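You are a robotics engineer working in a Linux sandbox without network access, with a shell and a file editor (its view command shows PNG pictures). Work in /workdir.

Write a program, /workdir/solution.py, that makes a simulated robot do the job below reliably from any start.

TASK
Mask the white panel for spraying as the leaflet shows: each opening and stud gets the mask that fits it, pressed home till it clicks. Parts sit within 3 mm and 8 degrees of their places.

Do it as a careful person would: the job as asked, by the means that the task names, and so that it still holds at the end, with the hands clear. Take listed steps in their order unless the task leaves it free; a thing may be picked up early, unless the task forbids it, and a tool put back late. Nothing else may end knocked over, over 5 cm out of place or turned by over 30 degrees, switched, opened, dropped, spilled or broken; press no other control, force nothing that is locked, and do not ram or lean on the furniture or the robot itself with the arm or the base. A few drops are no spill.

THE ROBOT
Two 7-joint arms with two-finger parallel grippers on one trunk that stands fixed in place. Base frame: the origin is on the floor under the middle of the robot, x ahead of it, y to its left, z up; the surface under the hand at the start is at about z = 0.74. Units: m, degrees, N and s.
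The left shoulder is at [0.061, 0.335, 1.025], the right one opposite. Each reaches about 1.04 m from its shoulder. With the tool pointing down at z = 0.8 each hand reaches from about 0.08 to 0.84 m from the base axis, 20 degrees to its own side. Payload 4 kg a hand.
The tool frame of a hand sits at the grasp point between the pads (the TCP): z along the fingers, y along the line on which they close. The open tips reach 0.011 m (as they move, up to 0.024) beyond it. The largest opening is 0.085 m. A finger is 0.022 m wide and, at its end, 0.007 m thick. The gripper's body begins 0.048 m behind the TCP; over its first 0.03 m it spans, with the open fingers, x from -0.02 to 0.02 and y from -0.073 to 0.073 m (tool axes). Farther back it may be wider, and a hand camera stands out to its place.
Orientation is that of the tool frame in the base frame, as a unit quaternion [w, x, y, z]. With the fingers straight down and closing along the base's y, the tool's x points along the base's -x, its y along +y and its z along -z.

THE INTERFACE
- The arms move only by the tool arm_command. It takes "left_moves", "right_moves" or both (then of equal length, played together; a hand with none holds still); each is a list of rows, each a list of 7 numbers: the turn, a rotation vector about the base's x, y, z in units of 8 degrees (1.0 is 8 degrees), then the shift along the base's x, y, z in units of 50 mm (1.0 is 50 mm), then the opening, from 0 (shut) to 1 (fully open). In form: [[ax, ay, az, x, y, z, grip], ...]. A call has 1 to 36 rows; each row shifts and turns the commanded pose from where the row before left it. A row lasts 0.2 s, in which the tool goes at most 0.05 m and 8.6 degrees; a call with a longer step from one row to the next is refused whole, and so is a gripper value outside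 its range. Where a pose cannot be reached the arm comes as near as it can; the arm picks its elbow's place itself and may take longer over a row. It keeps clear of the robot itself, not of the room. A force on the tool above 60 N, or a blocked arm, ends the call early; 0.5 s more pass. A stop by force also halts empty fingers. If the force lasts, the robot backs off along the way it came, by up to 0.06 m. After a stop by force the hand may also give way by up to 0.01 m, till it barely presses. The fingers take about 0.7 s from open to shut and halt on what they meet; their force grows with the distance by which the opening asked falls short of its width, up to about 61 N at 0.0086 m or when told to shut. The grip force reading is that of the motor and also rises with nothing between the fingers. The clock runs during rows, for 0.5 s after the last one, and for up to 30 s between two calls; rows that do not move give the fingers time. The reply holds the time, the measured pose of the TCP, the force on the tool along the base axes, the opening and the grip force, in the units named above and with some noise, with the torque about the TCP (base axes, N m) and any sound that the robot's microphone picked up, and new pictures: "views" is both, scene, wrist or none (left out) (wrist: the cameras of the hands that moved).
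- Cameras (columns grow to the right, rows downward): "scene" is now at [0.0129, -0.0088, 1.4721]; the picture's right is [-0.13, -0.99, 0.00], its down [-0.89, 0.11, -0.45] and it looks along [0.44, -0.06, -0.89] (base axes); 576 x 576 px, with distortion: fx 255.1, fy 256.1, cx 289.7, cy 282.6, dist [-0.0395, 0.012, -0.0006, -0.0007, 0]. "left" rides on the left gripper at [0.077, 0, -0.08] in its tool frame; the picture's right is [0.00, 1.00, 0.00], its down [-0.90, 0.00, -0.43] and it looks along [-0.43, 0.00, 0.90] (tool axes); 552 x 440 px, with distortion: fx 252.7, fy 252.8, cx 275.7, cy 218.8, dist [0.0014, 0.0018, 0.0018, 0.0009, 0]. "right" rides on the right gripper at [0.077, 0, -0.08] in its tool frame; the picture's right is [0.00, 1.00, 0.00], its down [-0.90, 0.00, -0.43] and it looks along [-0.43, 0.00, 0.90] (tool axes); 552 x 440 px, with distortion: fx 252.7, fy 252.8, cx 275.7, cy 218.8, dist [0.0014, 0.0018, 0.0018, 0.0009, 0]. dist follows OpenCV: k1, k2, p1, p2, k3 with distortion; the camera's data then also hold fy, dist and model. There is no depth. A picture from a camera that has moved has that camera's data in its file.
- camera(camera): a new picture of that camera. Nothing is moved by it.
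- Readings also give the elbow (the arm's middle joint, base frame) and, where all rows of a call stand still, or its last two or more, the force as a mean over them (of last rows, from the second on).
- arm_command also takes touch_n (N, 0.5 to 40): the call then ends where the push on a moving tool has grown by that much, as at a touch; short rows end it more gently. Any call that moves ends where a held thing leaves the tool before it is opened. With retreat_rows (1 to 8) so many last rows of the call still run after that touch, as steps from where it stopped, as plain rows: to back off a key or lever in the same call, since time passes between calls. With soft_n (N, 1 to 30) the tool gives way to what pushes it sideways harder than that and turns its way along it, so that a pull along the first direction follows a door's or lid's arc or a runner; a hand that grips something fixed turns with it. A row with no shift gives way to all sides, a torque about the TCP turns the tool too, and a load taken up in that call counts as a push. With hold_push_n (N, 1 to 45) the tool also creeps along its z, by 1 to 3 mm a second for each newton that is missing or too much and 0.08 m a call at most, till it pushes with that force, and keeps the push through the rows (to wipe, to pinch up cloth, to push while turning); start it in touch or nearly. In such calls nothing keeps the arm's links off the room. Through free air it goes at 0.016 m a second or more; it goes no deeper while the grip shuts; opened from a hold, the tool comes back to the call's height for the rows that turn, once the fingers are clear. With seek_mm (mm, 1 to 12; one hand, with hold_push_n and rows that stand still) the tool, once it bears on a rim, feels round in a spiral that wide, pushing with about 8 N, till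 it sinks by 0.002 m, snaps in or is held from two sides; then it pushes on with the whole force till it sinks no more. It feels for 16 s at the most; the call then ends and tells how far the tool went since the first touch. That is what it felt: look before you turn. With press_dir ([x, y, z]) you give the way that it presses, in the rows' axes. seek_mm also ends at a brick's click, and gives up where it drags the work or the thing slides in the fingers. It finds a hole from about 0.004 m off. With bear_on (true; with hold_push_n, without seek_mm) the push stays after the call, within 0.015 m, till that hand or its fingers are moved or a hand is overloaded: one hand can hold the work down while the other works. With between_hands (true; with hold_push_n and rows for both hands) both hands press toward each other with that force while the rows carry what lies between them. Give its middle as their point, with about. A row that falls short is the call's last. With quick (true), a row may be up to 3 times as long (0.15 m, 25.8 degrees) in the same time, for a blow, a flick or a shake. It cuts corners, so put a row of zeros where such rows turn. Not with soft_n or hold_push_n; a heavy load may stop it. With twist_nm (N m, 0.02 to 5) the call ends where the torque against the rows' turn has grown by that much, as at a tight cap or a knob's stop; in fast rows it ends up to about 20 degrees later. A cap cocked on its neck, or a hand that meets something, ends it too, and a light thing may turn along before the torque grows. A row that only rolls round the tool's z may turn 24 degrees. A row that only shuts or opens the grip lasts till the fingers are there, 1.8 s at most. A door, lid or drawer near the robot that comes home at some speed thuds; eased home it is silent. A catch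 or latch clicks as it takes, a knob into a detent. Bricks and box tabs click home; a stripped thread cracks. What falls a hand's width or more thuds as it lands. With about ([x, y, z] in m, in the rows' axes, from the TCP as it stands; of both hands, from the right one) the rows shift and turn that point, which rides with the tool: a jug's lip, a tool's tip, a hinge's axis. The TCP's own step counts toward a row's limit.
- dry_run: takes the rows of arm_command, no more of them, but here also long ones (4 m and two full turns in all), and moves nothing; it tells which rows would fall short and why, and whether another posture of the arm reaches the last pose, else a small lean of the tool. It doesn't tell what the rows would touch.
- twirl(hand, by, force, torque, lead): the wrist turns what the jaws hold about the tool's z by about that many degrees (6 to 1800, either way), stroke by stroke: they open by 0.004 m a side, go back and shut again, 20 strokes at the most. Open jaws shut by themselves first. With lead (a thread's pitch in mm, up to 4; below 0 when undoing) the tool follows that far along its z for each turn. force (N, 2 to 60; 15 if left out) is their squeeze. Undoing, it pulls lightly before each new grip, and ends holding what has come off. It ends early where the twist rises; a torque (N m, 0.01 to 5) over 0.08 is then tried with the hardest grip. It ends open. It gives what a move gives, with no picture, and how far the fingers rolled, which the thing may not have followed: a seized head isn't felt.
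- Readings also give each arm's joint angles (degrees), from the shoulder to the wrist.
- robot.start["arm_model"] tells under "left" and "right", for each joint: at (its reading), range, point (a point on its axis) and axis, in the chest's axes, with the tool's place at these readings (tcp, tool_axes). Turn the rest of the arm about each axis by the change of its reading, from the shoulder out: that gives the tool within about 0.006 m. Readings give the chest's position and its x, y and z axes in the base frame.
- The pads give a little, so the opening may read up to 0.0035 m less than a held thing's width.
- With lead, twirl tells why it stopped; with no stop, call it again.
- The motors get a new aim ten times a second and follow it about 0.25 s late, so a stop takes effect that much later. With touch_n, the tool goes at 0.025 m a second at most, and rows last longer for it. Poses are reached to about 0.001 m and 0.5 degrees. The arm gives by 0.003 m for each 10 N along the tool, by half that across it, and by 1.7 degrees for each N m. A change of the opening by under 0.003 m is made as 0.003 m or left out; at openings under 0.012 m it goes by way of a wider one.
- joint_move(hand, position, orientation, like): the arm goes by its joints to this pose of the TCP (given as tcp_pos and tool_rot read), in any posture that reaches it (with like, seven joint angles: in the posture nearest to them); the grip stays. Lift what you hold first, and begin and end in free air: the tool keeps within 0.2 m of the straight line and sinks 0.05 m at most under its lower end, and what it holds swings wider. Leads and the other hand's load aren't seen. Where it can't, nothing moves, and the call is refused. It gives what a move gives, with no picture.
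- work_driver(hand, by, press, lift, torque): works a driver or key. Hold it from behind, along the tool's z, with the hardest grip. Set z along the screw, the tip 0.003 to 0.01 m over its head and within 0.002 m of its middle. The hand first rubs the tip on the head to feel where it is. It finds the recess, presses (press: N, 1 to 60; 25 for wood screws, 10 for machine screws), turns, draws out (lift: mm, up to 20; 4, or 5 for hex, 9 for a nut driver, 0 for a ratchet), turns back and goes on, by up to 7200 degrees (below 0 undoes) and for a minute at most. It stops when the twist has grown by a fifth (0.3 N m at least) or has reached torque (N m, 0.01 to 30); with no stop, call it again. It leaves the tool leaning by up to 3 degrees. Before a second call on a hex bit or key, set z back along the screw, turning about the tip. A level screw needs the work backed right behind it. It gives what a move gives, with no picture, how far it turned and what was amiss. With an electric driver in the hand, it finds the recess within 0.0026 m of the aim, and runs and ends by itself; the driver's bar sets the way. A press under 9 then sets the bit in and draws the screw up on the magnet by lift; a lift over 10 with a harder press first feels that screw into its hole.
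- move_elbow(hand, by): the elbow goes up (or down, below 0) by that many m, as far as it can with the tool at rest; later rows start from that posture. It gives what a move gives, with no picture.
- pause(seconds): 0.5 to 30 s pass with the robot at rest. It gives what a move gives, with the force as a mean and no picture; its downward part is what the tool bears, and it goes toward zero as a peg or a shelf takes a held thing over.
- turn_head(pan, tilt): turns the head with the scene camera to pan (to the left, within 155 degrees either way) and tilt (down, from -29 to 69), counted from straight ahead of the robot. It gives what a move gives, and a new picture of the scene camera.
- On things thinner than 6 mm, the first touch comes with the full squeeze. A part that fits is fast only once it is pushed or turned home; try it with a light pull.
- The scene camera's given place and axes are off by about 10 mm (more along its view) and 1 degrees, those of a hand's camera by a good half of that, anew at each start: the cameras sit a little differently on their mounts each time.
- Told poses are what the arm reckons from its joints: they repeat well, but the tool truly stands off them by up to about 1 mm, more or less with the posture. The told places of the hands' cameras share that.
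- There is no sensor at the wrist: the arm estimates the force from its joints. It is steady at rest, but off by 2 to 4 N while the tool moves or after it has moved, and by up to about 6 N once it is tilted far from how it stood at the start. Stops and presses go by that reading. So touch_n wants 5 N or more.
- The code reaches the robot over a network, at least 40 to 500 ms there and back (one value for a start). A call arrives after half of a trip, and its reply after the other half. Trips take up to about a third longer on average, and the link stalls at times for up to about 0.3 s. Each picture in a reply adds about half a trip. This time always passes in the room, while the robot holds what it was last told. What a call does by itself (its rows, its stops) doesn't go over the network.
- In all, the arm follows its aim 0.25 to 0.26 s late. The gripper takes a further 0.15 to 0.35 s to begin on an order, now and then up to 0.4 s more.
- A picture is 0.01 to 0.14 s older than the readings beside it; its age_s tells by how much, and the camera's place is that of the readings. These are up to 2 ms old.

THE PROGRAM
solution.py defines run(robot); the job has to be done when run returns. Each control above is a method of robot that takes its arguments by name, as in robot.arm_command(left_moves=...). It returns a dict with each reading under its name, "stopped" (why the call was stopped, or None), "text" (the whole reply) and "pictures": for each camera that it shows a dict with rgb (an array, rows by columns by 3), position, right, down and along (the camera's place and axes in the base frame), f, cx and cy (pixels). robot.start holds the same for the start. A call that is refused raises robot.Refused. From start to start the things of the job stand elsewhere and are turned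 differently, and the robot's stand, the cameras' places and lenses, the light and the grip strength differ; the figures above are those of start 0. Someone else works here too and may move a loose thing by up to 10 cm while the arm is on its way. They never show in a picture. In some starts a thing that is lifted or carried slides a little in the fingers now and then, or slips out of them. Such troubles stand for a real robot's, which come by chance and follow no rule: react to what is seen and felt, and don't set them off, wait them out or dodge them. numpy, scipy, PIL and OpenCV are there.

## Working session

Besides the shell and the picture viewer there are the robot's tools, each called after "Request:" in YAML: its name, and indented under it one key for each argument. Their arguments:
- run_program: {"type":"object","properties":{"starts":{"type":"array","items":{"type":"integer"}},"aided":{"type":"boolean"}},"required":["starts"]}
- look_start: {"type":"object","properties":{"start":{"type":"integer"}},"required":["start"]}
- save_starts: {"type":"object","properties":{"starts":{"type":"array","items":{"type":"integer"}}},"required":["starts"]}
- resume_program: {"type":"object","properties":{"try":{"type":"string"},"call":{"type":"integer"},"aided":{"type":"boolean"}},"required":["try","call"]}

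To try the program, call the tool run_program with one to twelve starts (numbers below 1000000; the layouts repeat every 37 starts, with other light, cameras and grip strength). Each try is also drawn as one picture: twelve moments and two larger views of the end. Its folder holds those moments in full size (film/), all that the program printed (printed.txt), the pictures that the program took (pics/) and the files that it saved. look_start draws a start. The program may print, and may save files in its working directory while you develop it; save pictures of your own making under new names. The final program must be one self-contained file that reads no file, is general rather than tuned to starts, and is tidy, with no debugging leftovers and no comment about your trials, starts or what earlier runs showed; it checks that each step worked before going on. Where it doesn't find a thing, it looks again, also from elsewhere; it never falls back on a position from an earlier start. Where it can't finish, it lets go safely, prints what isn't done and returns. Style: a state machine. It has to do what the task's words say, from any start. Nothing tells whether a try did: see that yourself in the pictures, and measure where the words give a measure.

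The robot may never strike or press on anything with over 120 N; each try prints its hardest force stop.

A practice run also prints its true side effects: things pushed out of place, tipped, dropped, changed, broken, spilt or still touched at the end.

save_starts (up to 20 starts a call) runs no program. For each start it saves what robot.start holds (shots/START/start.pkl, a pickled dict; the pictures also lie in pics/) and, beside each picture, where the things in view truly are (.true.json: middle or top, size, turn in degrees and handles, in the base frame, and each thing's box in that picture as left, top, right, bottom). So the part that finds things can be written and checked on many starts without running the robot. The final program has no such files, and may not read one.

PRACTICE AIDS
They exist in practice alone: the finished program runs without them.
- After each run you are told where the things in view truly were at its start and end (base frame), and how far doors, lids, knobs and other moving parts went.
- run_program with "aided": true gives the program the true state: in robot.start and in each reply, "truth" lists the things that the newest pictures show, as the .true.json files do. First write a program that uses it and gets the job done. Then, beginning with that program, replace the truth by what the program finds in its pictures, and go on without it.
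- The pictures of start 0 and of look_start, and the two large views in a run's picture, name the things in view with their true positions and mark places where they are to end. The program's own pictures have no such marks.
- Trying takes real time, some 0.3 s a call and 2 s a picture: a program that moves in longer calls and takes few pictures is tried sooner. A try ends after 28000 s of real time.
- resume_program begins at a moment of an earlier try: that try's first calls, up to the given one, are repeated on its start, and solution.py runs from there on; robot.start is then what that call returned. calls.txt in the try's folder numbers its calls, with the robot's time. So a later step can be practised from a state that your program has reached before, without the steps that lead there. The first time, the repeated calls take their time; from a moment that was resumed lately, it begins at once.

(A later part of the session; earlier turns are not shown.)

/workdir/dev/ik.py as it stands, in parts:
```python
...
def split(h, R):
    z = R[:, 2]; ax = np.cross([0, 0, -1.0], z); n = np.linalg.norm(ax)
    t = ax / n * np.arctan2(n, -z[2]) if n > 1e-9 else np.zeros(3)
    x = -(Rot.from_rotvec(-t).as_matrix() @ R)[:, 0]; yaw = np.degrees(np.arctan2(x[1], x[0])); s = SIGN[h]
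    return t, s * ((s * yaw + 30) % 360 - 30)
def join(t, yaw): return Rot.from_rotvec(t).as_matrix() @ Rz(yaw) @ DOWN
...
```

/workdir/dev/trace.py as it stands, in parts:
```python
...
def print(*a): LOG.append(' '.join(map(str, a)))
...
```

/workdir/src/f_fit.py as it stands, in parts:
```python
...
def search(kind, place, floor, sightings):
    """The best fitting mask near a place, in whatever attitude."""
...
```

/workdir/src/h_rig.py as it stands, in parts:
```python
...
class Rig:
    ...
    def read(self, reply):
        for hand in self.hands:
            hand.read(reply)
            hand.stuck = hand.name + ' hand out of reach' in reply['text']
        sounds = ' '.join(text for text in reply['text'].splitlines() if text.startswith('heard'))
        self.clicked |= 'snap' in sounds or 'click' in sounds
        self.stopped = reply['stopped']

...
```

Request:
run_program:
  starts: [372,374,375,376,377,379]

```text
start 372: the program ran to its end; ended at 1165 s after 488 calls; force stops 0; side effects: none; picture: runs/051_start372/film.png
truly, at the start (base frame, m): window mask middle [0.397, 0.103, 0.755], turned 58.0 degrees; slot mask middle [0.611, 0.196, 0.748], turned 74.0 degrees; slot mask middle [0.743, 0.172, 0.748], turned -60.0 degrees; large masking plug middle [0.419, -0.272, 0.757], turned -31.0 degrees; medium masking plug middle [0.479, -0.07, 0.749], turned 41.0 degrees; medium masking plug middle [0.404, -0.36, 0.749], turned -127.0 degrees; masking cap middle [0.423, -0.112, 0.746], turned -151.0 degrees; masking cap middle [0.629, -0.391, 0.746], turned -93.0 degrees; masking cap middle [0.562, -0.285, 0.76], turned -21.0 degrees; small masking plug middle [0.684, 0.215, 0.747], turned 6.0 degrees; small masking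 plug middle [0.45, -0.157, 0.747], turned -63.0 degrees; small masking plug middle [0.503, 0.197, 0.747], turned -42.0 degrees; small masking plug middle [0.483, 0.025, 0.747], turned 126.0 degrees; sample cover middle [0.485, 0.36, 0.755], turned 0.0 degrees; brown mailer right inner wall middle [0.365, 0.443, 0.741], turned to 0.0 degrees (shut 90.0, open 0.0); brown mailer right wall top middle [0.365, 0.475, 0.741], turned to 0.0 degrees (shut 90.0, open 0.0)
truly, at the end (base frame, m): window mask middle [0.611, -0.07, 0.79], turned 90.0 degrees; slot mask middle [0.575, -0.182, 0.79], turned -91.0 degrees; slot mask middle [0.575, -0.018, 0.79], turned -90.0 degrees; large masking plug middle [0.611, -0.144, 0.79], turned 135.0 degrees; medium masking plug middle [0.545, -0.088, 0.79], turned -68.0 degrees; medium masking plug middle [0.539, -0.048, 0.79], turned -135.0 degrees; masking cap middle [0.529, -0.124, 0.794], turned -158.0 degrees; masking cap middle [0.567, -0.138, 0.794], turned 171.0 degrees; masking cap middle [0.529, -0.158, 0.794], turned -153.0 degrees; small masking plug middle [0.623, -0.194, 0.79], turned -26.0 degrees; small masking plug middle [0.623, -0.006, 0.79], turned -141.0 degrees; small masking plug middle [0.527, -0.006, 0.79], turned -28.0 degrees; small masking plug middle [0.527, -0.194, 0.79], turned 159.0 degrees; sample cover middle [0.485, 0.36, 0.755], turned 0.0 degrees; brown mailer right inner wall middle [0.365, 0.443, 0.741], turned to 0.0 degrees (shut 90.0, open 0.0); brown mailer right wall top middle [0.365, 0.475, 0.741], turned to 0.0 degrees (shut 90.0, open 0.0)
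truly, parts that move: brown mailer right inner wall turns from 90 (shut) to 0 (open) degrees: 0 at the start, 0 to 0 on the way, 0 at the end; brown mailer right wall top turns from 90 (shut) to 0 (open) degrees: 0 at the start, 0 to 0 on the way, 0 at the end; brown mailer right lid wing turns from 90 (shut) to 0 (open) degrees: 0 at the start, 0 to 0 on the way, 0 at the end
END calls 488 sim 1165 real 1184 seated 13

start 374: the program ran to its end; ended at 1155 s after 574 calls; force stops 0; side effects: none; picture: runs/051_start374/film.png
truly, at the start (base frame, m): window mask middle [0.555, 0.178, 0.755], turned -90.0 degrees; slot mask middle [0.631, -0.026, 0.748], turned -125.0 degrees; slot mask middle [0.732, 0.264, 0.748], turned -24.0 degrees; large masking plug middle [0.735, -0.373, 0.757], turned -75.0 degrees; medium masking plug middle [0.638, -0.355, 0.749], turned -117.0 degrees; medium masking plug middle [0.615, -0.137, 0.749], turned 176.0 degrees; masking cap middle [0.546, -0.328, 0.746], turned 157.0 degrees; masking cap middle [0.82, -0.301, 0.746], turned 84.0 degrees; masking cap middle [0.627, -0.077, 0.746], turned -105.0 degrees; small masking plug middle [0.53, 0.025, 0.747], turned 82.0 degrees; small masking plug middle [0.573, 0.095, 0.747], turned -103.0 degrees; small masking plug middle [0.573, -0.078, 0.747], turned -116.0 degrees; small masking plug middle [0.581, 0.049, 0.747], turned -12.0 degrees
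truly, at the end (base frame, m): window mask middle [0.761, -0.02, 0.79], turned 91.0 degrees; slot mask middle [0.725, 0.032, 0.79], turned -90.0 degrees; slot mask middle [0.725, -0.132, 0.79], turned 89.0 degrees; large masking plug middle [0.761, -0.094, 0.79], turned -152.0 degrees; medium masking plug middle [0.695, -0.038, 0.79], turned 15.0 degrees; medium masking plug middle [0.689, 0.002, 0.79], turned -151.0 degrees; masking cap middle [0.679, -0.074, 0.794], turned -162.0 degrees; masking cap middle [0.717, -0.088, 0.794], turned -10.0 degrees; masking cap middle [0.679, -0.108, 0.794], turned 53.0 degrees; small masking plug middle [0.773, -0.144, 0.79], turned 156.0 degrees; small masking plug middle [0.677, 0.044, 0.79], turned -140.0 degrees; small masking plug middle [0.773, 0.044, 0.79], turned 12.0 degrees; brown mailer right inner wall middle [0.515, 0.494, 0.741], turned to 0.0 degrees (shut 90.0, open 0.0); brown mailer right front ear middle [0.428, 0.564, 0.741], turned to -0.0 degrees (shut 90.0, open 0.0); brown mailer right wall top middle [0.515, 0.525, 0.741], turned to 0.0 degrees (shut 90.0, open 0.0); brown mailer right outer wall middle [0.515, 0.558, 0.741], turned to -0.0 degrees (shut 90.0, open 0.0)
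truly, parts that move: brown mailer right inner wall turns from 90 (shut) to 0 (open) degrees: 0 at the start, 0 to 0 on the way, 0 at the end; brown mailer right front ear turns from 90 (shut) to 0 (open) degrees: -0 at the start, -0 to -0 on the way, -0 at the end; brown mailer right lid wing turns from 90 (shut) to 0 (open) degrees: 0 at the start, 0 to 0 on the way, 0 at the end; brown mailer right back ear turns from 90 (shut) to 0 (open) degrees: 0 at the start, 0 to 0 on the way, 0 at the end; brown mailer right wall top turns from 90 (shut) to 0 (open) degrees: 0 at the start, 0 to 0 on the way, 0 at the end; brown mailer right outer wall turns from 90 (shut) to 0 (open) degrees: -0 at the start, -0 to -0 on the way, -0 at the end
END calls 574 sim 1154 real 1271 seated 13

start 375: the program ran to its end; ended at 1048 s after 513 calls; force stops 0; side effects: none; picture: runs/051_start375/film.png
truly, at the start (base frame, m): window mask middle [0.486, 0.332, 0.755], turned 39.0 degrees; slot mask middle [0.403, 0.102, 0.748], turned 110.0 degrees; slot mask middle [0.713, 0.323, 0.748], turned 171.0 degrees; large masking plug middle [0.434, -0.267, 0.757], turned -130.0 degrees; medium masking plug middle [0.481, 0.052, 0.749], turned -57.0 degrees; medium masking plug middle [0.427, -0.102, 0.749], turned 30.0 degrees; masking cap middle [0.612, -0.148, 0.746], turned -81.0 degrees; masking cap middle [0.455, -0.021, 0.746], turned 180.0 degrees; masking cap middle [0.537, -0.158, 0.746], turned 0.0 degrees; small masking plug middle [0.479, 0.11, 0.747], turned 121.0 degrees; small masking plug middle [0.483, -0.032, 0.747], turned 137.0 degrees; small masking plug middle [0.387, 0.197, 0.747], turned -133.0 degrees; small masking plug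 middle [0.666, 0.206, 0.747], turned 52.0 degrees; retaining ring middle [0.49, -0.41, 0.748], turned 90.0 degrees; sample cover middle [0.485, 0.46, 0.755], turned 0.0 degrees; clogged nozzle middle [0.6, -0.437, 0.762], turned 90.0 degrees
truly, at the end (base frame, m): window mask middle [0.611, 0.03, 0.79], turned 90.0 degrees; slot mask middle [0.575, -0.082, 0.79], turned -91.0 degrees; slot mask middle [0.575, 0.082, 0.79], turned -91.0 degrees; large masking plug middle [0.611, -0.044, 0.79], turned 11.0 degrees; medium masking plug middle [0.539, 0.052, 0.79], turned -47.0 degrees; medium masking plug middle [0.545, 0.012, 0.79], turned 127.0 degrees; masking cap middle [0.529, -0.024, 0.794], turned 142.0 degrees; masking cap middle [0.567, -0.038, 0.794], turned -130.0 degrees; masking cap middle [0.529, -0.058, 0.794], turned -128.0 degrees; small masking plug middle [0.623, 0.094, 0.79], turned -178.0 degrees; small masking plug middle [0.527, 0.094, 0.79], turned -164.0 degrees; small masking plug middle [0.623, -0.094, 0.79], turned 162.0 degrees; small masking plug middle [0.527, -0.094, 0.79], turned 45.0 degrees; sample cover middle [0.485, 0.46, 0.755], turned 0.0 degrees; retaining ring middle [0.49, -0.41, 0.748], turned 90.0 degrees; air cap middle [0.49, -0.49, 0.758], turned -90.0 degrees
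truly, parts that move: brown mailer right inner wall turns from 90 (shut) to 0 (open) degrees: 0 at the start, 0 to 0 on the way, 0 at the end; brown mailer right wall top turns from 90 (shut) to 0 (open) degrees: 0 at the start, 0 to 0 on the way, 0 at the end
END calls 513 sim 1048 real 1143 seated 13

start 376: the program ran to its end; ended at 1047 s after 512 calls; force stops 0; side effects: none; picture: runs/051_start376/film.png
truly, at the start (base frame, m): window mask middle [0.728, 0.293, 0.755], turned 89.0 degrees; slot mask middle [0.421, 0.31, 0.748], turned 23.0 degrees; slot mask middle [0.458, -0.072, 0.748], turned 75.0 degrees; large masking plug middle [0.653, -0.156, 0.758], turned -113.0 degrees; medium masking plug middle [0.66, -0.069, 0.749], turned 53.0 degrees; medium masking plug middle [0.528, -0.299, 0.749], turned 11.0 degrees; masking cap middle [0.406, -0.229, 0.746], turned 0.0 degrees; masking cap middle [0.656, -0.293, 0.746], turned -129.0 degrees; masking cap middle [0.447, -0.017, 0.746], turned 171.0 degrees; small masking plug middle [0.443, 0.02, 0.747], turned -65.0 degrees; small masking plug middle [0.492, 0.29, 0.747], turned 163.0 degrees; small masking plug middle [0.394, 0.013, 0.747], turned 47.0 degrees; small masking plug middle [0.379, 0.171, 0.747], turned -76.0 degrees; retaining ring middle [0.49, -0.41, 0.748], turned 90.0 degrees; leaflet middle [0.784, 0.0, 0.873], turned -90.0 degrees; clogged nozzle middle [0.6, -0.437, 0.762], turned 90.0 degrees
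truly, at the end (base frame, m): window mask middle [0.611, 0.03, 0.79], turned 89.0 degrees; slot mask middle [0.575, -0.082, 0.79], turned -91.0 degrees; slot mask middle [0.575, 0.082, 0.79], turned 90.0 degrees; large masking plug middle [0.611, -0.044, 0.79], turned 134.0 degrees; medium masking plug middle [0.539, 0.052, 0.79], turned -137.0 degrees; medium masking plug middle [0.545, 0.012, 0.79], turned 43.0 degrees; masking cap middle [0.567, -0.038, 0.794], turned -156.0 degrees; masking cap middle [0.529, -0.058, 0.794], turned 172.0 degrees; masking cap middle [0.529, -0.024, 0.794], turned 143.0 degrees; small masking plug middle [0.527, 0.094, 0.79], turned -38.0 degrees; small masking plug middle [0.623, 0.094, 0.79], turned -162.0 degrees; small masking plug middle [0.623, -0.094, 0.79], turned 148.0 degrees; small masking plug middle [0.527, -0.094, 0.79], turned 80.0 degrees; sample cover middle [0.485, 0.46, 0.755], turned 0.0 degrees; retaining ring middle [0.49, -0.41, 0.748], turned 90.0 degrees; air cap middle [0.49, -0.49, 0.758], turned -90.0 degrees
truly, parts that move: brown mailer right inner wall turns from 90 (shut) to 0 (open) degrees: 0 at the start, 0 to 0 on the way, 0 at the end; brown mailer right wall top turns from 90 (shut) to 0 (open) degrees: 0 at the start, 0 to 0 on the way, 0 at the end
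END calls 512 sim 1047 real 1106 seated 13

start 377: the program ran to its end; ended at 1290 s after 631 calls; force stops 0; side effects: none; picture: runs/051_start377/film.png
truly, at the start (base frame, m): window mask middle [0.722, 0.318, 0.755], turned 78.0 degrees; slot mask middle [0.659, 0.302, 0.748], turned 51.0 degrees; slot mask middle [0.707, 0.156, 0.748], turned 20.0 degrees; large masking plug middle [0.465, 0.019, 0.757], turned -179.0 degrees; medium masking plug middle [0.537, -0.031, 0.749], turned 115.0 degrees; medium masking plug middle [0.465, -0.144, 0.749], turned -106.0 degrees; masking cap middle [0.61, -0.317, 0.746], turned 106.0 degrees; masking cap middle [0.716, 0.041, 0.746], turned -65.0 degrees; masking cap middle [0.435, -0.235, 0.746], turned -167.0 degrees; small masking plug middle [0.525, 0.027, 0.747], turned -160.0 degrees; small masking plug middle [0.479, 0.243, 0.747], turned 17.0 degrees; small masking plug middle [0.593, 0.332, 0.747], turned 97.0 degrees; small masking plug middle [0.433, 0.242, 0.747], turned 124.0 degrees; sample cover middle [0.535, 0.46, 0.755], turned 0.0 degrees; brown mailer right inner wall middle [0.415, 0.543, 0.741], turned to 0.0 degrees (shut 90.0, open 0.0); retaining ring middle [0.54, -0.41, 0.748], turned 90.0 degrees
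truly, at the end (base frame, m): window mask middle [0.661, 0.03, 0.79], turned -90.0 degrees; slot mask middle [0.625, -0.082, 0.79], turned -90.0 degrees; slot mask middle [0.625, 0.082, 0.79], turned 90.0 degrees; large masking plug middle [0.661, -0.044, 0.79], turned 133.0 degrees; medium masking plug middle [0.589, 0.052, 0.79], turned 138.0 degrees; medium masking plug middle [0.595, 0.012, 0.79], turned -139.0 degrees; masking cap middle [0.617, -0.038, 0.794], turned -43.0 degrees; masking cap middle [0.579, -0.058, 0.794], turned -155.0 degrees; masking cap middle [0.579, -0.024, 0.794], turned 30.0 degrees; small masking plug middle [0.673, 0.094, 0.79], turned -89.0 degrees; small masking plug middle [0.673, -0.094, 0.79], turned 122.0 degrees; small masking plug middle [0.577, 0.094, 0.79], turned 148.0 degrees; small masking plug middle [0.577, -0.094, 0.79], turned 147.0 degrees; sample cover middle [0.535, 0.46, 0.755], turned 0.0 degrees; retaining ring middle [0.54, -0.41, 0.748], turned 90.0 degrees; brown mailer right inner wall middle [0.415, 0.543, 0.741], turned to 0.0 degrees (shut 90.0, open 0.0)
truly, parts that move: brown mailer right inner wall turns from 90 (shut) to 0 (open) degrees: 0 at the start, 0 to 0 on the way, 0 at the end; brown mailer right wall top turns from 90 (shut) to 0 (open) degrees: 0 at the start, 0 to 0 on the way, 0 at the end; brown mailer right outer wall turns from 90 (shut) to 0 (open) degrees: -0 at the start, -0 to -0 on the way, -0 at the end
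END calls 631 sim 1290 real 1276 seated 13

start 379: the program ran to its end; ended at 1282 s after 634 calls; force stops 0; side effects: none; picture: runs/051_start379/film.png
truly, at the start (base frame, m): window mask middle [0.481, 0.283, 0.755], turned -176.0 degrees; slot mask middle [0.481, 0.017, 0.748], turned -115.0 degrees; slot mask middle [0.395, 0.252, 0.748], turned -101.0 degrees; large masking plug middle [0.388, -0.202, 0.757], turned 111.0 degrees; medium masking plug middle [0.449, -0.146, 0.749], turned -129.0 degrees; medium masking plug middle [0.51, -0.39, 0.749], turned 86.0 degrees; masking cap middle [0.532, -0.252, 0.76], turned 172.0 degrees; masking cap middle [0.426, -0.274, 0.746], turned 57.0 degrees; masking cap middle [0.648, -0.361, 0.746], turned -88.0 degrees; small masking plug middle [0.433, 0.138, 0.747], turned 65.0 degrees; small masking plug middle [0.696, 0.207, 0.747], turned -136.0 degrees; small masking plug middle [0.418, -0.087, 0.747], turned -138.0 degrees; small masking plug middle [0.562, 0.303, 0.747], turned -111.0 degrees; sample cover middle [0.485, 0.41, 0.755], turned 0.0 degrees; leaflet middle [0.776, -0.067, 0.873], turned -90.0 degrees; retaining ring middle [0.49, -0.46, 0.748], turned 90.0 degrees
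truly, at the end (base frame, m): window mask middle [0.611, -0.02, 0.79], turned 90.0 degrees; slot mask middle [0.575, -0.132, 0.79], turned -90.0 degrees; slot mask middle [0.575, 0.032, 0.79], turned -90.0 degrees; large masking plug middle [0.611, -0.094, 0.79], turned -171.0 degrees; medium masking plug middle [0.539, 0.002, 0.79], turned 114.0 degrees; medium masking plug middle [0.545, -0.038, 0.79], turned -143.0 degrees; masking cap middle [0.567, -0.088, 0.794], turned -171.0 degrees; masking cap middle [0.529, -0.108, 0.794], turned 11.0 degrees; masking cap middle [0.529, -0.074, 0.794], turned -145.0 degrees; small masking plug middle [0.527, -0.144, 0.79], turned -136.0 degrees; small masking plug middle [0.623, -0.144, 0.79], turned 154.0 degrees; small masking plug middle [0.623, 0.044, 0.79], turned -152.0 degrees; small masking plug middle [0.527, 0.044, 0.79], turned 152.0 degrees; sample cover middle [0.485, 0.41, 0.755], turned 0.0 degrees; retaining ring middle [0.49, -0.46, 0.748], turned 90.0 degrees; brown mailer right inner wall middle [0.365, 0.493, 0.741], turned to 0.0 degrees (shut 90.0, open 0.0)
truly, parts that move: brown mailer right inner wall turns from 90 (shut) to 0 (open) degrees: 0 at the start, 0 to 0 on the way, 0 at the end; brown mailer right wall top turns from 90 (shut) to 0 (open) degrees: 0 at the start, 0 to 0 on the way, 0 at the end; brown mailer right front ear turns from 90 (shut) to 0 (open) degrees: -0 at the start, -0 to -0 on the way, -0 at the end; brown mailer right outer wall turns from 90 (shut) to 0 (open) degrees: -0 at the start, -0 to -0 on the way, -0 at the end; brown mailer right lid wing turns from 90 (shut) to 0 (open) degrees: 0 at the start, 0 to 0 on the way, 0 at the end
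END calls 634 sim 1282 real 1351 seated 13
```

```bash
cd /workdir && grep -l "near the other" runs/*/log.txt runs/*/printed.txt 2>/dev/null; grep -H -B3 -A4 "near the other" runs/051*/log.txt | cut -c1-220; echo; grep -H "^[a-z ]*: " runs/051*/log.txt | cut -c1-200
```

```text
runs/051_start374/log.txt
runs/050_start372/printed.txt
runs/050_start374/printed.txt
runs/051_start374/log.txt-seat: the small plug doesn't show between the fingers
runs/051_start374/log.txt-[448 891s] RECOVER right open 11.6 pitch 0
runs/051_start374/log.txt-[451 897s] SEAT right open 11.6 pitch 0
runs/051_start374/log.txt:    stopped: stopped in row 5 (left hand): the arm was blocked (arm near the other arm); the commanded pose is now the measured one
runs/051_start374/log.txt:seat: stopped in row 5 (left hand): the arm was blocked (arm near the other arm); the commanded pose is now the measured one
runs/051_start374/log.txt-[452 902s] RECOVER right open 11.6 pitch 0
runs/051_start374/log.txt-[455 907s] SEAT right open 11.6 pitch 0
runs/051_start374/log.txt-    text: left hand out of reach, approached as far as the arm can: row 2 (row 2: the arm would meet the other arm; short by 0.01 m and 0.0 degrees)
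runs/051_start374/log.txt-    text: left hand out of reach, approached as far as the arm can: row 1 (row 1: the arm would meet the robot's body; short by 0.005 m and 1.0 degrees)

runs/051_start372/log.txt:    text: left hand out of reach, approached as far as the arm can: row 14 (row 14: the arm would meet the robot's body; short by 0.0 m and 4.0 degrees)
runs/051_start372/log.txt:    stopped: stopped in row 7 (left hand): the force on the tool changed by as much as was asked; the commanded pose now lies on the row's line, as far along as th
runs/051_start372/log.txt:    text: left hand out of reach, approached as far as the arm can: row 13 (row 13: the arm would meet the robot's body; short by 0.013 m and 4.0 degrees)
runs/051_start374/log.txt:    stopped: stopped in row 7 (left hand): the force on the tool changed by as much as was asked; the commanded pose now lies on the row's line, as far along as th
runs/051_start374/log.txt:pick: the fingers met something on their way in
runs/051_start374/log.txt:    stopped: stopped in row 9 (left hand): it sank and bears again, or is held from two sides; the commanded pose is now the measured one
runs/051_start374/log.txt:seat: the small plug doesn't show between the fingers
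runs/051_start374/log.txt:    stopped: stopped in row 5 (left hand): the arm was blocked (arm near the other arm); the commanded pose is now the measured one
runs/051_start374/log.txt:seat: stopped in row 5 (left hand): the arm was blocked (arm near the other arm); the commanded pose is now the measured one
runs/051_start374/log.txt:    text: left hand out of reach, approached as far as the arm can: row 2 (row 2: the arm would meet the other arm; short by 0.01 m and 0.0 degrees)
runs/051_start374/log.txt:    text: left hand out of reach, approached as far as the arm can: row 1 (row 1: the arm would meet the robot's body; short by 0.005 m and 1.0 degrees)
runs/051_start375/log.txt:    text: right hand out of reach, approached as far as the arm can: row 33 (row 33: the arm would meet the other arm; short by 0.006 m and 4.0 degrees)
runs/051_start376/log.txt:pick: the small plug is not where it was
runs/051_start376/log.txt:    text: right hand out of reach, approached as far as the arm can: row 1 (row 1: the arm would meet the other arm; short by 0.036 m and 0.0 degrees)
runs/051_start376/log.txt:    text: right hand out of reach, approached as far as the arm can: row 15 (row 15: the arm would meet the robot's body; short by 0.024 m and 7.0 degrees)
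runs/051_start377/log.txt:seat: the window mask doesn't show at its place
runs/051_start377/log.txt:pick: the window mask is not where it was
runs/051_start377/log.txt:    stopped: stopped in row 7 (left hand): the force on the tool changed by as much as was asked; the commanded pose now lies on the row's line, as far along as th
runs/051_start377/log.txt:    stopped: stopped in row 7 (left hand): the force on the tool changed by as much as was asked; the commanded pose now lies on the row's line, as far along as th
runs/051_start377/log.txt:pick: the small plug is not where it was
runs/051_start377/log.txt:    text: right hand out of reach, approached as far as the arm can: row 3 (row 3: the arm would meet the other arm; short by 0.014 m and 0.0 degrees)
runs/051_start379/log.txt:seat: the window mask doesn't show at its place
runs/051_start379/log.txt:pick: the fingers missed the window mask
runs/051_start379/log.txt:pick: the window mask is not where it was
runs/051_start379/log.txt:pick: the window mask is not where it was
runs/051_start379/log.txt:    text: left hand out of reach, approached as far as the arm can: row 16 (row 16: the arm would meet the robot's body; short by 0.008 m and 5.0 degrees)
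runs/051_start379/log.txt:    text: right hand out of reach, approached as far as the arm can: row 1 (row 1: the arm would meet the other arm; short by 0.007 m and 0.0 degrees)
```

```bash
cd /workdir && grep -h -A40 "^\[4[34][0-9] " runs/051_start374/log.txt | sed -n 1,50p | cut -c1-220; echo ------; head -60 runs/051_start377/log.txt | cut -c1-250; echo -----; head -70 runs/051_start379/log.txt | cut -c1-250
```

```text
[435 866s] HAND_OVER left open 13.6 pitch 90
    fit 0.83 d [-0.   1.7 -0.7] 0.5deg 
    fit 0.83 d [-0.   1.8 -0.7] 0.6deg 
[445 884s] SEAT right open 11.6 pitch 0
    reg 97 [ 0.2 -0.9  0.8  0.9 -0.9 -2.2]
    reg 222 [ 0.1 -3.8  0.2 -4.1 -0.8 -0.1]
seat: the small plug doesn't show between the fingers
[448 891s] RECOVER right open 11.6 pitch 0
[451 897s] SEAT right open 11.6 pitch 0
    stopped: stopped in row 5 (left hand): the arm was blocked (arm near the other arm); the commanded pose is now the measured one
seat: stopped in row 5 (left hand): the arm was blocked (arm near the other arm); the commanded pose is now the measured one
[452 902s] RECOVER right open 11.6 pitch 0
[455 907s] SEAT right open 11.6 pitch 0
    text: left hand out of reach, approached as far as the arm can: row 2 (row 2: the arm would meet the other arm; short by 0.01 m and 0.0 degrees)
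    text: left hand out of reach, approached as far as the arm can: row 1 (row 1: the arm would meet the robot's body; short by 0.005 m and 1.0 degrees)
    reg 97 [ 0.3 -0.8  1.1  0.7 -1.3 -2. ]
    reg 140 [-0.9 -2.4 -2.2 -1.6 -6.5  1.6]
    fit 0.91 d [ 0.6 -0.3  1.5] 0.5deg 
    press 8:1.5[-0.1,-0.1] 8(-0,-1) o12.0 | 22:0.1[-0.5,-0.4] 23(-3,-2) o12.0* | 3:0.2[-0.3,-0.3] 4(-1,-0) o12.0*
    fit 0.91 d [-0.1  0.   0. ] 0.2deg 
[471 938s] PICK red [-152  -28    7] tilt 92 right cost 1.5 lean 2 pitch 90 w 14 gap 4.0 
    reg 40 [-0.6  2.1  1.5 -3.7 -2.4 -1.8]
    fit 0.90 d [-0.8  0.1  0. ] 0.4deg 
[478 956s] HAND_OVER right open 13.6 pitch 90
    fit 0.80 d [0.  4.1 2. ] 1.2deg 
    fit 0.80 d [0.  3.9 2. ] 1.1deg 
[486 971s] SEAT left open 12.0 pitch 0
    reg 94 [-0.2 -0.7 -0.9 -0.6 -2.  -0.4]
    reg 151 [ 3.5  3.  -0.6 -4.8 -2.9 -2.2]
    fit 0.94 d [-0.9 -1.  -1.7] 1.1deg 
    press 8:1.8[0.3,0.2] 9(-4,2) o12.4 | 22:0.8[-0.6,0.2] 24(-5,2) o12.4* | 3:0.8[-0.3,0.1] 4(-4,2) o12.4*
    fit 0.92 d [ 0.2 -0.   0.5] 0.1deg 
[502 1004s] PICK red [-151  146    7] tilt 92 left cost 2.2 lean 2 pitch 90 w 14 gap 4.0 
    reg 45 [ 0.7 -0.3 -0.3  4.2  0.7 -0. ]
    fit 0.90 d [ 0.1 -0.1  0. ] 0.5deg 
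[510 1024s] HAND_OVER left open 13.6 pitch 90
    fit 0.81 d [-0.   1.1 -0.4] 1.7deg 
    fit 0.81 d [-0.   1.8  0. ] 4.2deg 
[521 1041s] SEAT right open 12.0 pitch 20
    reg 96 [-0.2 -1.1  0.3  0.5  1.3 -0.9]
    reg 168 [-0.1 -3.1  0.3 -1.3 -0.2  0. ]
    fit 0.89 d [0.5 0.3 0.1] 1.0deg 
    fit 0.90 d [0.2 0.5 0.4] 2.3deg 
    press 8:0.6[0.4,0.0] 8(0,-1) o12.4 | 22:-0.6[0.3,-0.4] 22(-3,-3) o12.4* | 3:-0.5[0.7,-0.5] 2(-1,-3) o12.4*
    fit 0.92 d [0.1 0.  0.2] 0.2deg 
[534 1071s] PICK red [-144   99    7] tilt 92 right cost 2.4 lean 2 pitch 90 w 14 gap 4.0 
    reg 60 [-0.6 -1.3  0.5  1.9 -2.3 -2.4]
    fit 0.91 d [-0.1 -0.3  0. ] 0.1deg 
------
[0 0s] LOCATE 
    UNFLIP left [ 64. -17.  70. 123.  18.  48. 172.]
    JOINT_MOVE left
    found b0.95 p0.91 p0.92 g0.92 b0.89 b0.90 y0.90 y0.91 y0.89 r0.87 r0.88 r0.88 r0.85 panel [624.9  -0.3]
[26 51s] PICK black [ 97 318  16] tilt 0 left cost 0.5 lean 0 pitch 0 w 11 gap 4.0 
    reg 27 [-0.2  0.1  0.   0.8 -1.3 -0.8]
    fit 0.96 d [ 0.4  0.6 -0. ] 0.0deg 
[33 74s] SEAT left open 11.5 pitch 0
    reg 165 [ 1.   0.2  0.2  2.9 -2.1 -2. ]
    reg 359 [ 0.8 -1.6  0.1  1.3  3.7 -0.1]
    fit 0.81 d [ 0.1  0.8 -3.6] 3.0deg 
    fit 0.81 d [ 0.1  0.9 -3.6] 4.1deg 
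    press 8:2.9[0.6,-0.7] 8(-2,2) o12.0 | 22:2.6[0.6,-0.5] 25(-4,4) o12.0 | 34:0.9[0.2,-0.1] 36(-6,6) o12.0 | 45:0.6[-0.0,-0.1] 47(-6,6) o12.0 | 3:1.2[0.6,-0.8] 4(-1,1) o12.0
    fit 0.89 d [-0.3 -1.3  3.8] 5.3deg 
seat: the window mask doesn't show at its place
[51 108s] RECOVER 
[54 113s] SURVEY 
    found b0.78 p0.91 p0.92 g0.93 b0.90 b0.91 y0.90 y0.90 y0.87 r0.88 r0.88 r0.88 r0.86 panel [624.9  -0.3]
[75 147s] PICK black [34 27 57] tilt 0 left cost 0.8 lean 0 pitch 0 w 32 gap 4.0 MOVE 
    reg 310 [-0.1  0.8  1.   0.9  2.3  1.1]
    fit 0.72 d [4.6 0.1 0. ] 0.0deg 
[84 178s] SET_DOWN left open 34.4 pitch 0
[88 190s] PICK black [-150  -40   20] tilt 56 right cost 1.9 lean 14 pitch 70 w 63 gap 4.0 
    reg 88 [ 1.1 -2.5 -1.5  1.9 -0.6  1.5]
    fit 0.48 d [ 4.7  0.6 -0. ] 5.9deg 
pick: the window mask is not where it was
[90 196s] RECOVER 
[92 199s] SURVEY 
    found b0.92 p0.90 p0.92 g0.93 b0.90 b0.90 y0.89 y0.90 y0.91 r0.87 r0.87 r0.86 r0.85 panel [624.9  -0.3]
[111 226s] PICK black [-133  -37   16] tilt 0 left cost 0.5 lean 0 pitch 0 w 11 gap 4.0 
    reg 134 [ 1.1  0.5  0.9  2.8 -1.  -0.6]
    fit 0.95 d [-0.2  0.2  0. ] 0.0deg 
[119 249s] SEAT left open 11.5 pitch 0
    reg 170 [ 0.7  0.2  0.3  2.4 -1.4 -1.5]
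    reg 361 [ 0.7 -1.6  0.2  0.8  3.7  0.1]
    fit 0.85 d [ 0.3  0.6 -5.4] 1.6deg 
    fit 0.84 d [ 0.4  0.7 -5.9] 3.3deg 
    press 8:1.8[0.4,0.3] 7(-2,1) o12.0 | 22:1.1[0.2,0.6] 23(-4,3) o12.0 | 34:1.0[-0.0,0.5] 35(-6,4) o12.0 | 45:-0.4[-0.4,0.5] 48(-10,6) o12.0* | 3:-0.5[-0.1,0.3] 3(-3,1) o12.0*
    fit 0.90 d [ 0.2 -0.  -0.1] 0.6deg 
[135 280s] PICK purple [ 82 156   8] tilt 96 left cost 1.2 lean 12 pitch 108 w 31 gap 4.0 MOVE 
    reg 122 [ 0.2  0.1  0.3  2.4  0.8 -0.6]
    fit 0.94 d [0.2 0.2 0.1] 0.1deg 
[145 306s] SET_DOWN left open 30.1 pitch 109
[149 316s] PICK purple [-150  -40    8] tilt 96 right cost 1.7 lean 4 pitch 100 w 31 gap 4.0 
    reg 106 [ 1.3 -2.6 -1.3  0.5 -0.7  1. ]
    fit 0.93 d [-0.5 -0.3 -0. ] 0.5deg 
[157 333s] HAND_OVER right open 29.6 pitch 100
    fit 0.82 d [-0.   2.3 -0.9] 0.2deg 
    fit 0.82 d [-0.   2.3 -0.9] 0.2deg 
[166 349s] SEAT left open 11.2 pitch 0
    reg 153 [ 0.2 -0.1  0.4  1.8  1.6 -0.9]
    reg 318 [ 0.9 -1.8  0.2  0.4  2.8 -0.1]
    fit 0.95 d [ 1.   0.  -4.6] 0.9deg 
    press 8:1.6[0.7,-0.1] 9(-2,1) o12.0 | 22:1.2[0.5,0.1] 24(-4,3) o12.0 | 34:0.2[0.4,0.4] 36(-6,4) o12.0* | 3:0.2[0.8,0.3] 4(0,0) o12.0*
    fit 0.95 d [ 0.2 -0.1  0.2] 0.5deg 
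[183 386s] PICK purple [ 34 302   8] tilt 96 left cost 1.2 lean 12 pitch 87 w 36 gap 4.0 MOVE 
    reg 58 [-0.5 -0.5  0.3 -1.9  2.7  1.6]
    fit 0.94 d [ 0.1  0.1 -0. ] 0.4deg 
[192 408s] SET_DOWN left open 35.2 pitch 88
[197 421s] PICK purple [-150  -40    8] tilt 96 left cost 1.7 lean 4 pitch 100 w 31 gap 4.0 
-----
[0 0s] LOCATE 
    found b0.94 p0.90 p0.92 g0.91 b0.89 b0.88 y0.88 y0.88 y0.88 r0.87 r0.86 r0.87 r0.86 panel [575.8 -49.8]
[19 23s] PICK black [-94 333  15] tilt 0 left cost 0.5 lean 0 pitch 0 w 11 gap 4.0 
    reg 41 [-0.1 -0.5 -0.6  1.2  3.9 -2.7]
    fit 0.96 d [-0.7 -0.2  0. ] 0.0deg 
[27 49s] SEAT left open 11.5 pitch 0
    reg 174 [-0.3 -0.9 -1.3 -2.1 -1.3 -1.5]
    reg 331 [-0.4  1.6 -0.7 -0.3 -2.7 -0.4]
    fit 0.82 d [ 0.7  0.3 -2.1] 4.4deg 
    fit 0.82 d [ 0.6  0.4 -2.2] 6.6deg 
    press 8:2.9[0.2,-0.2] 9(-3,2) o11.9 | 22:2.0[0.2,0.2] 24(-5,4) o11.9 | 34:1.6[0.1,0.1] 37(-8,6) o11.9 | 45:1.7[-0.0,-0.0] 50(-10,7) o11.9 | 3:1.9[0.2,-0.6] 4(-2,1) o11.9
    fit 0.89 d [-0.3 -1.3  3.2] 5.3deg 
seat: the window mask doesn't show at its place
[45 82s] RECOVER 
[47 85s] SURVEY 
    found b0.75 p0.90 p0.92 g0.93 b0.88 b0.88 y0.88 y0.86 y0.88 r0.86 r0.86 r0.87 r0.87 panel [575.8 -49.8]
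[66 112s] PICK black [34 27 57] tilt 0 left cost 0.8 lean 0 pitch 0 w 32 gap 4.0 MOVE 
    reg 309 [ 0.9  0.2 -0.2 -0.9 -0.2 -0.7]
    fit 0.79 d [1.5 0.2 0.1] 0.0deg 
pick: the fingers missed the window mask
[74 139s] RECOVER 
[76 142s] SURVEY 
    found b0.79 p0.90 p0.93 g0.94 b0.90 b0.88 y0.90 y0.90 y0.91 r0.90 r0.88 r0.86 r0.88 panel [575.8 -49.8]
[112 197s] PICK black [37 30 37] tilt 180 left cost 4.1 lean 0 pitch 180 w 26 gap 4.0 MOVE 
    reg 234 [-0.7 -1.3 -1.2 -2.2  0.5 -1.4]
    fit 0.60 d [-0.2 -1.8  7.8] 0.0deg 
pick: the window mask is not where it was
[114 215s] RECOVER 
[116 218s] SURVEY 
    found b0.78 p0.91 p0.93 g0.94 b0.90 b0.89 y0.89 y0.90 y0.91 r0.89 r0.88 r0.88 r0.88 panel [575.8 -49.8]
[152 274s] PICK black [37 30 38] tilt 180 left cost 1.8 lean 0 pitch 180 w 35 gap 4.0 MOVE 
    reg 278 [ 2.3 -1.4 -1.  -1.6 -2.5 -2.8]
    fit 0.70 d [-0.4  0.9  3.1] 0.0deg 
pick: the window mask is not where it was
[154 295s] RECOVER 
[156 298s] SURVEY 
    found b0.74 p0.90 p0.93 g0.94 b0.90 b0.89 y0.89 y0.89 y0.90 r0.89 r0.89 r0.87 r0.87 panel [575.8 -49.8]
[192 359s] PRESS 
    press 8:0.6[0.3,-0.4] 6(-1,2) o0.0 | 22:0.5[0.1,-0.3] 22(-2,3) o0.0 | 34:0.5[-0.0,-0.2] 35(-3,4) o0.0 | 45:0.5[-0.1,-0.1] 46(-4,5) o0.0 | 3:0.6[0.3,-0.4] 3(-0,1) o0.0
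[202 394s] PICK purple [-180  302    8] tilt 97 left cost 1.7 lean 3 pitch 100 w 31 gap 4.0 
    reg 24 [ 0.8 -1.  -0.5  3.5  2.5 -0.9]
    fit 0.94 d [-0.2 -0.6 -0. ] 0.0deg 
[210 410s] HAND_OVER left open 29.5 pitch 100
    fit 0.87 d [-0.  -2.3 -0.5] 0.3deg 
    fit 0.87 d [-0.  -2.2 -0.5] 0.3deg 
[221 432s] SEAT right open 11.5 pitch 0
    reg 144 [-0.2  0.2  0.4  0.7 -4.1 -1.9]
    reg 219 [ 0.6 -2.6  0.4 -6.6 -1.2  0.8]
    fit 0.93 d [ 0.9 -0.8 -4. ] 0.5deg 
    press 8:1.3[0.2,0.5] 10(-1,-1) o11.9 | 22:0.2[0.6,-0.1] 24(-2,-4) o11.9* | 3:0.3[0.7,-0.1] 5(2,-1) o11.9*
    fit 0.96 d [ 0.3  0.1 -0.1] 0.7deg 
[237 465s] PICK purple [-94  66   8] tilt 96 right cost 1.5 lean 24 pitch 73 w 31 gap 4.0 MOVE 
    reg 183 [ 0.6  2.4  0.7 -0.1 -1.3 -1.1]
    fit 0.93 d [-0.4  0.   0. ] 0.4deg 
[246 484s] SET_DOWN right open 30.2 pitch 73
    UNFLIP left [ 84.  12. 119. 123. 168. -64.  -9.]
    JOINT_MOVE left
[255 520s] PICK purple [-119   50    8] tilt 96 left cost 1.7 lean 4 pitch 100 w 31 gap 4.0 
    reg 79 [ 0.6 -2.  -1.2 -2.6 -0.3 -1.7]
    fit 0.93 d [ 3.3  0.3 -0. ] 1.8deg 
[263 538s] HAND_OVER left open 29.5 pitch 100
    fit 0.94 d [-0.  -0.  -1.7] 1.0deg 
[272 557s] SEAT right open 11.2 pitch 0
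    text: left hand out of reach, approached as far as the arm can: row 16 (row 16: the arm would meet the robot's body; short by 0.008 m and 5.0 degrees)
    UNFLIP left [  70.  -23.   70.  123. -128.   -6.  158.]
    JOINT_MOVE left
    reg 162 [-0.4  0.   0.1 -0.5 -1.9 -1.9]
    reg 246 [ 1.  -2.5  0.7 -4.5 -2.6  0.5]
    fit 0.89 d [1.2 0.4 3.5] 0.4deg 
    fit 0.89 d [1.2 0.4 3.5] 0.6deg 
```

```bash
cd /workdir && python3 - <<'E'
import glob,re
for f in sorted(glob.glob('runs/0[345]*/log.txt')):
    L=open(f).read().splitlines()
    kind=None;out=[]
    for i,l in enumerate(L):
        m=re.match(r'\[\d+ \d+s\] PICK (\w+) (\[.*?\]) tilt (\d+)',l)
        if m: kind=m.group(1); pk=l; ho=False
        if 'HAND_OVER' in l: ho=True
        if 'SEAT' in l and kind=='black':
            blk=[]
            for k in L[i+1:i+12]:
                if k.startswith('['):break
                blk.append(k.strip())
            fits=[re.sub(r'fit | d |deg.*','',re.sub(r'\s+',' ',b)) for b in blk if b.startswith('fit')]
            pr=[b for b in blk if b.startswith('press')]
            steps=' '.join(re.sub(r'\[.*?\] .*? o[\d.]+','',s) for s in pr[0][6:].split(' | ')) if pr else ''
            print(f[5:-8],'HO' if ho else 't'+m0 if (m0:=re.search(r'tilt (\d+)',pk).group(1)) else '',l.split('] ')[1][5:],'|',' ; '.join(fits),'|',steps)
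E
```

```text
030_start125 t0 left open 30.5 pitch 10 | 0.94[ 1.6 0.8 -1.9] 0.5 ; 0.85[0.2 0.1 0.2] 1.3 | 8:-0.7 22:-1.1 34:-1.9* 3:-1.9*
030_start165 t0 left open 11.6 pitch 0 | 0.88[ 0.8 -2.3 -0.9] 0.2 ; 0.88[ 0.8 -2.3 -0.9] 0.3 ; 0.92[ 0.3 -0. -0.3] 0.5 | 8:0.9 22:-0.2* 3:-0.2*
030_start17 t0 left open 11.7 pitch 0 | 0.87[ 0.2 -1.8 -2.4] 1.7 ; 0.87[ 0.1 -1.8 -2.4] 2.1 ; 0.93[ 0.2 0. -0. ] 0.6 | 8:1.8 22:0.3* 3:0.3*
030_start37 t0 left open 30.5 pitch 10 | 0.94[-1.3 0.8 -2.8] 0.4 ; 0.86[ 0.3 0.3 -0.4] 0.4 | 8:5.0 S8:-0.2 22:-1.7* 3:-1.7*
030_start42 t0 left open 11.8 pitch 0 | 0.87[ 0.7 -1.3 -0.1] 0.7 ; 0.87[ 0.7 -1.3 -0.1] 0.7 ; 0.86[ 0.2 -0.1 -0.3] 0.6 | 8:1.7 22:0.4* 3:0.4*
030_start43 t0 left open 11.7 pitch 0 | 0.87[ 0.3 0.7 -4.3] 1.1 ; 0.86[ 0.3 0.7 -4.3] 1.2 ; 0.90[ 0.2 -0.1 -0.4] 0.5 | 8:1.9 22:1.5 34:0.4* 3:0.4*
030_start51 t0 left open 30.5 pitch 10 | 0.93[ 1.5 1.9 -1.5] 0.6 ; 0.89[0.3 0.1 0.1] 0.6 | 8:4.9 S8:-0.1 22:-1.9* 3:-2.0*
030_start81 t0 left open 11.6 pitch 0 | 0.86[ 0.7 0.3 -9. ] 0.6 ; 0.86[ 0.7 0.3 -9. ] 0.7 | 
030_start81 t0 left open 11.6 pitch 1 | 0.90[-0.1 0.3 -0.4] 0.3 ; 0.91[ 0.3 0. -0.2] 0.2 | 8:1.7 22:1.3 34:0.5* 3:0.5*
031_start42 t0 left open 11.8 pitch 0 | 0.87[-0.2 -1.4 -0.4] 0.2 ; 0.87[-0.2 -1.4 -0.4] 0.2 ; 0.87[ 0.2 -0.1 -0.2] 0.5 | 8:1.4 22:0.5* 3:0.5*
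031_start46 t0 left open 11.5 pitch 0 | 0.84[-0.4 -0.4 -0.7] 1.6 ; 0.83[-0.5 -0.3 -0.8] 2.3 ; 0.91[ 0.2 -0.1 -0.1] 0.7 | 8:1.0 22:-0.4* 3:-0.4*
031_start88 t0 left open 30.5 pitch 10 | 0.93[ 1.2 1. -2.5] 0.2 ; 0.81[ 0. 0.3 -0.7] 0.8 | 8:4.6 S8:-2.2* 3:-2.2*
031_start91 t0 left open 11.5 pitch 0 | 0.90[ 0.5 -2.7 -0.2] 0.5 ; 0.90[ 0.5 -2.7 -0.2] 0.5 ; 0.93[ 0.2 -0. -0.1] 0.5 | 8:1.8 22:0.3* 3:0.3*
036_start44 t0 left open 11.2 pitch 0 | 0.86[ 0.3 -2.4 -0.4] 0.6 ; 0.86[ 0.3 -2.4 -0.4] 0.6 ; 0.90[ 0.2 0. -0.1] 0.8 | 8:2.0 22:1.0* 3:1.0*
036_start45 t0 left open 11.2 pitch 10 | 0.86[1.4 2.2 0.4] 0.6 ; 0.86[1.4 2.2 0.4] 0.6 ; 0.89[ 0.2 -0.1 -0.3] 0.5 | 8:1.7 22:1.3 34:0.3* 3:0.3*
036_start50 t0 left open 11.2 pitch 0 | 0.88[-0. 0.2 -0.6] 0.8 ; 0.88[-0. 0.2 -0.6] 0.8 ; 0.87[ 0.3 0.1 -0.2] 0.6 | 8:1.5 22:0.1* 3:0.1*
036_start52 t0 left open 30.4 pitch 20 | 0.93[ 1.7 2.4 -0.6] 1.3 ; 0.90[ 0.2 0.4 -0.4] 0.6 | 8:4.0 S8:0.9 22:0.1 34:-1.1* 3:-1.0*
036_start56 t0 left open 11.5 pitch 0 | 0.80[-0.5 0.8 -1.6] 1.2 ; 0.80[-0.5 0.8 -1.5] 2.2 ; 0.88[ 0.3 -0.1 -0.4] 0.6 | 8:0.2 22:-0.2 34:-1.2* 3:-1.2*
036_start79 t0 left open 11.6 pitch 0 | 0.88[ 0.2 -0.4 -1. ] 0.7 ; 0.88[ 0.2 -0.4 -1. ] 0.7 ; 0.91[ 0.1 -0. -0.2] 0.7 | 8:1.4 22:0.9 34:-0.2* 3:-0.2*
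051_start372 t0 left open 11.5 pitch 0 | 0.89[ 1. 0.4 -1. ] 1.2 ; 0.89[ 1. 0.4 -1. ] 1.2 ; 0.91[ 0.3 -0. -0.4] 0.7 | 8:1.7 22:0.4* 3:0.3*
051_start374 t0 left open 30.4 pitch 20 | 0.93[-1.5 -0.5 -0.9] 2.9 ; 0.86[ 0.1 0.4 -0.8] 0.8 | 8:1.3 22:-0.2 34:-1.1* 3:-1.1*
051_start375 t0 left open 11.5 pitch 0 | 0.87[ 1.4 -0.7 0.4] 0.2 ; 0.87[ 1.4 -0.7 0.4] 0.2 ; 0.90[ 0.3 -0. -0.4] 0.5 | 8:1.2 22:1.1 34:0.3* 3:0.3*
051_start376 t0 left open 11.7 pitch 0 | 0.86[ 0.9 -0.7 -0.5] 0.3 ; 0.86[ 0.9 -0.7 -0.5] 0.3 ; 0.91[ 0.1 -0.1 -0.2] 0.6 | 8:1.3 22:0.3* 3:0.3*
051_start377 t0 left open 11.5 pitch 0 | 0.81[ 0.1 0.8 -3.6] 3.0 ; 0.81[ 0.1 0.9 -3.6] 4.1 ; 0.89[-0.3 -1.3 3.8] 5.3 | 8:2.9 22:2.6 34:0.9 45:0.6 3:1.2
051_start377 t0 left open 11.5 pitch 0 | 0.85[ 0.3 0.6 -5.4] 1.6 ; 0.84[ 0.4 0.7 -5.9] 3.3 ; 0.90[ 0.2 -0. -0.1] 0.6 | 8:1.8 22:1.1 34:1.0 45:-0.4* 3:-0.5*
051_start379 t0 left open 11.5 pitch 0 | 0.82[ 0.7 0.3 -2.1] 4.4 ; 0.82[ 0.6 0.4 -2.2] 6.6 ; 0.89[-0.3 -1.3 3.2] 5.3 | 8:2.9 22:2.0 34:1.6 45:1.7 3:1.9
```

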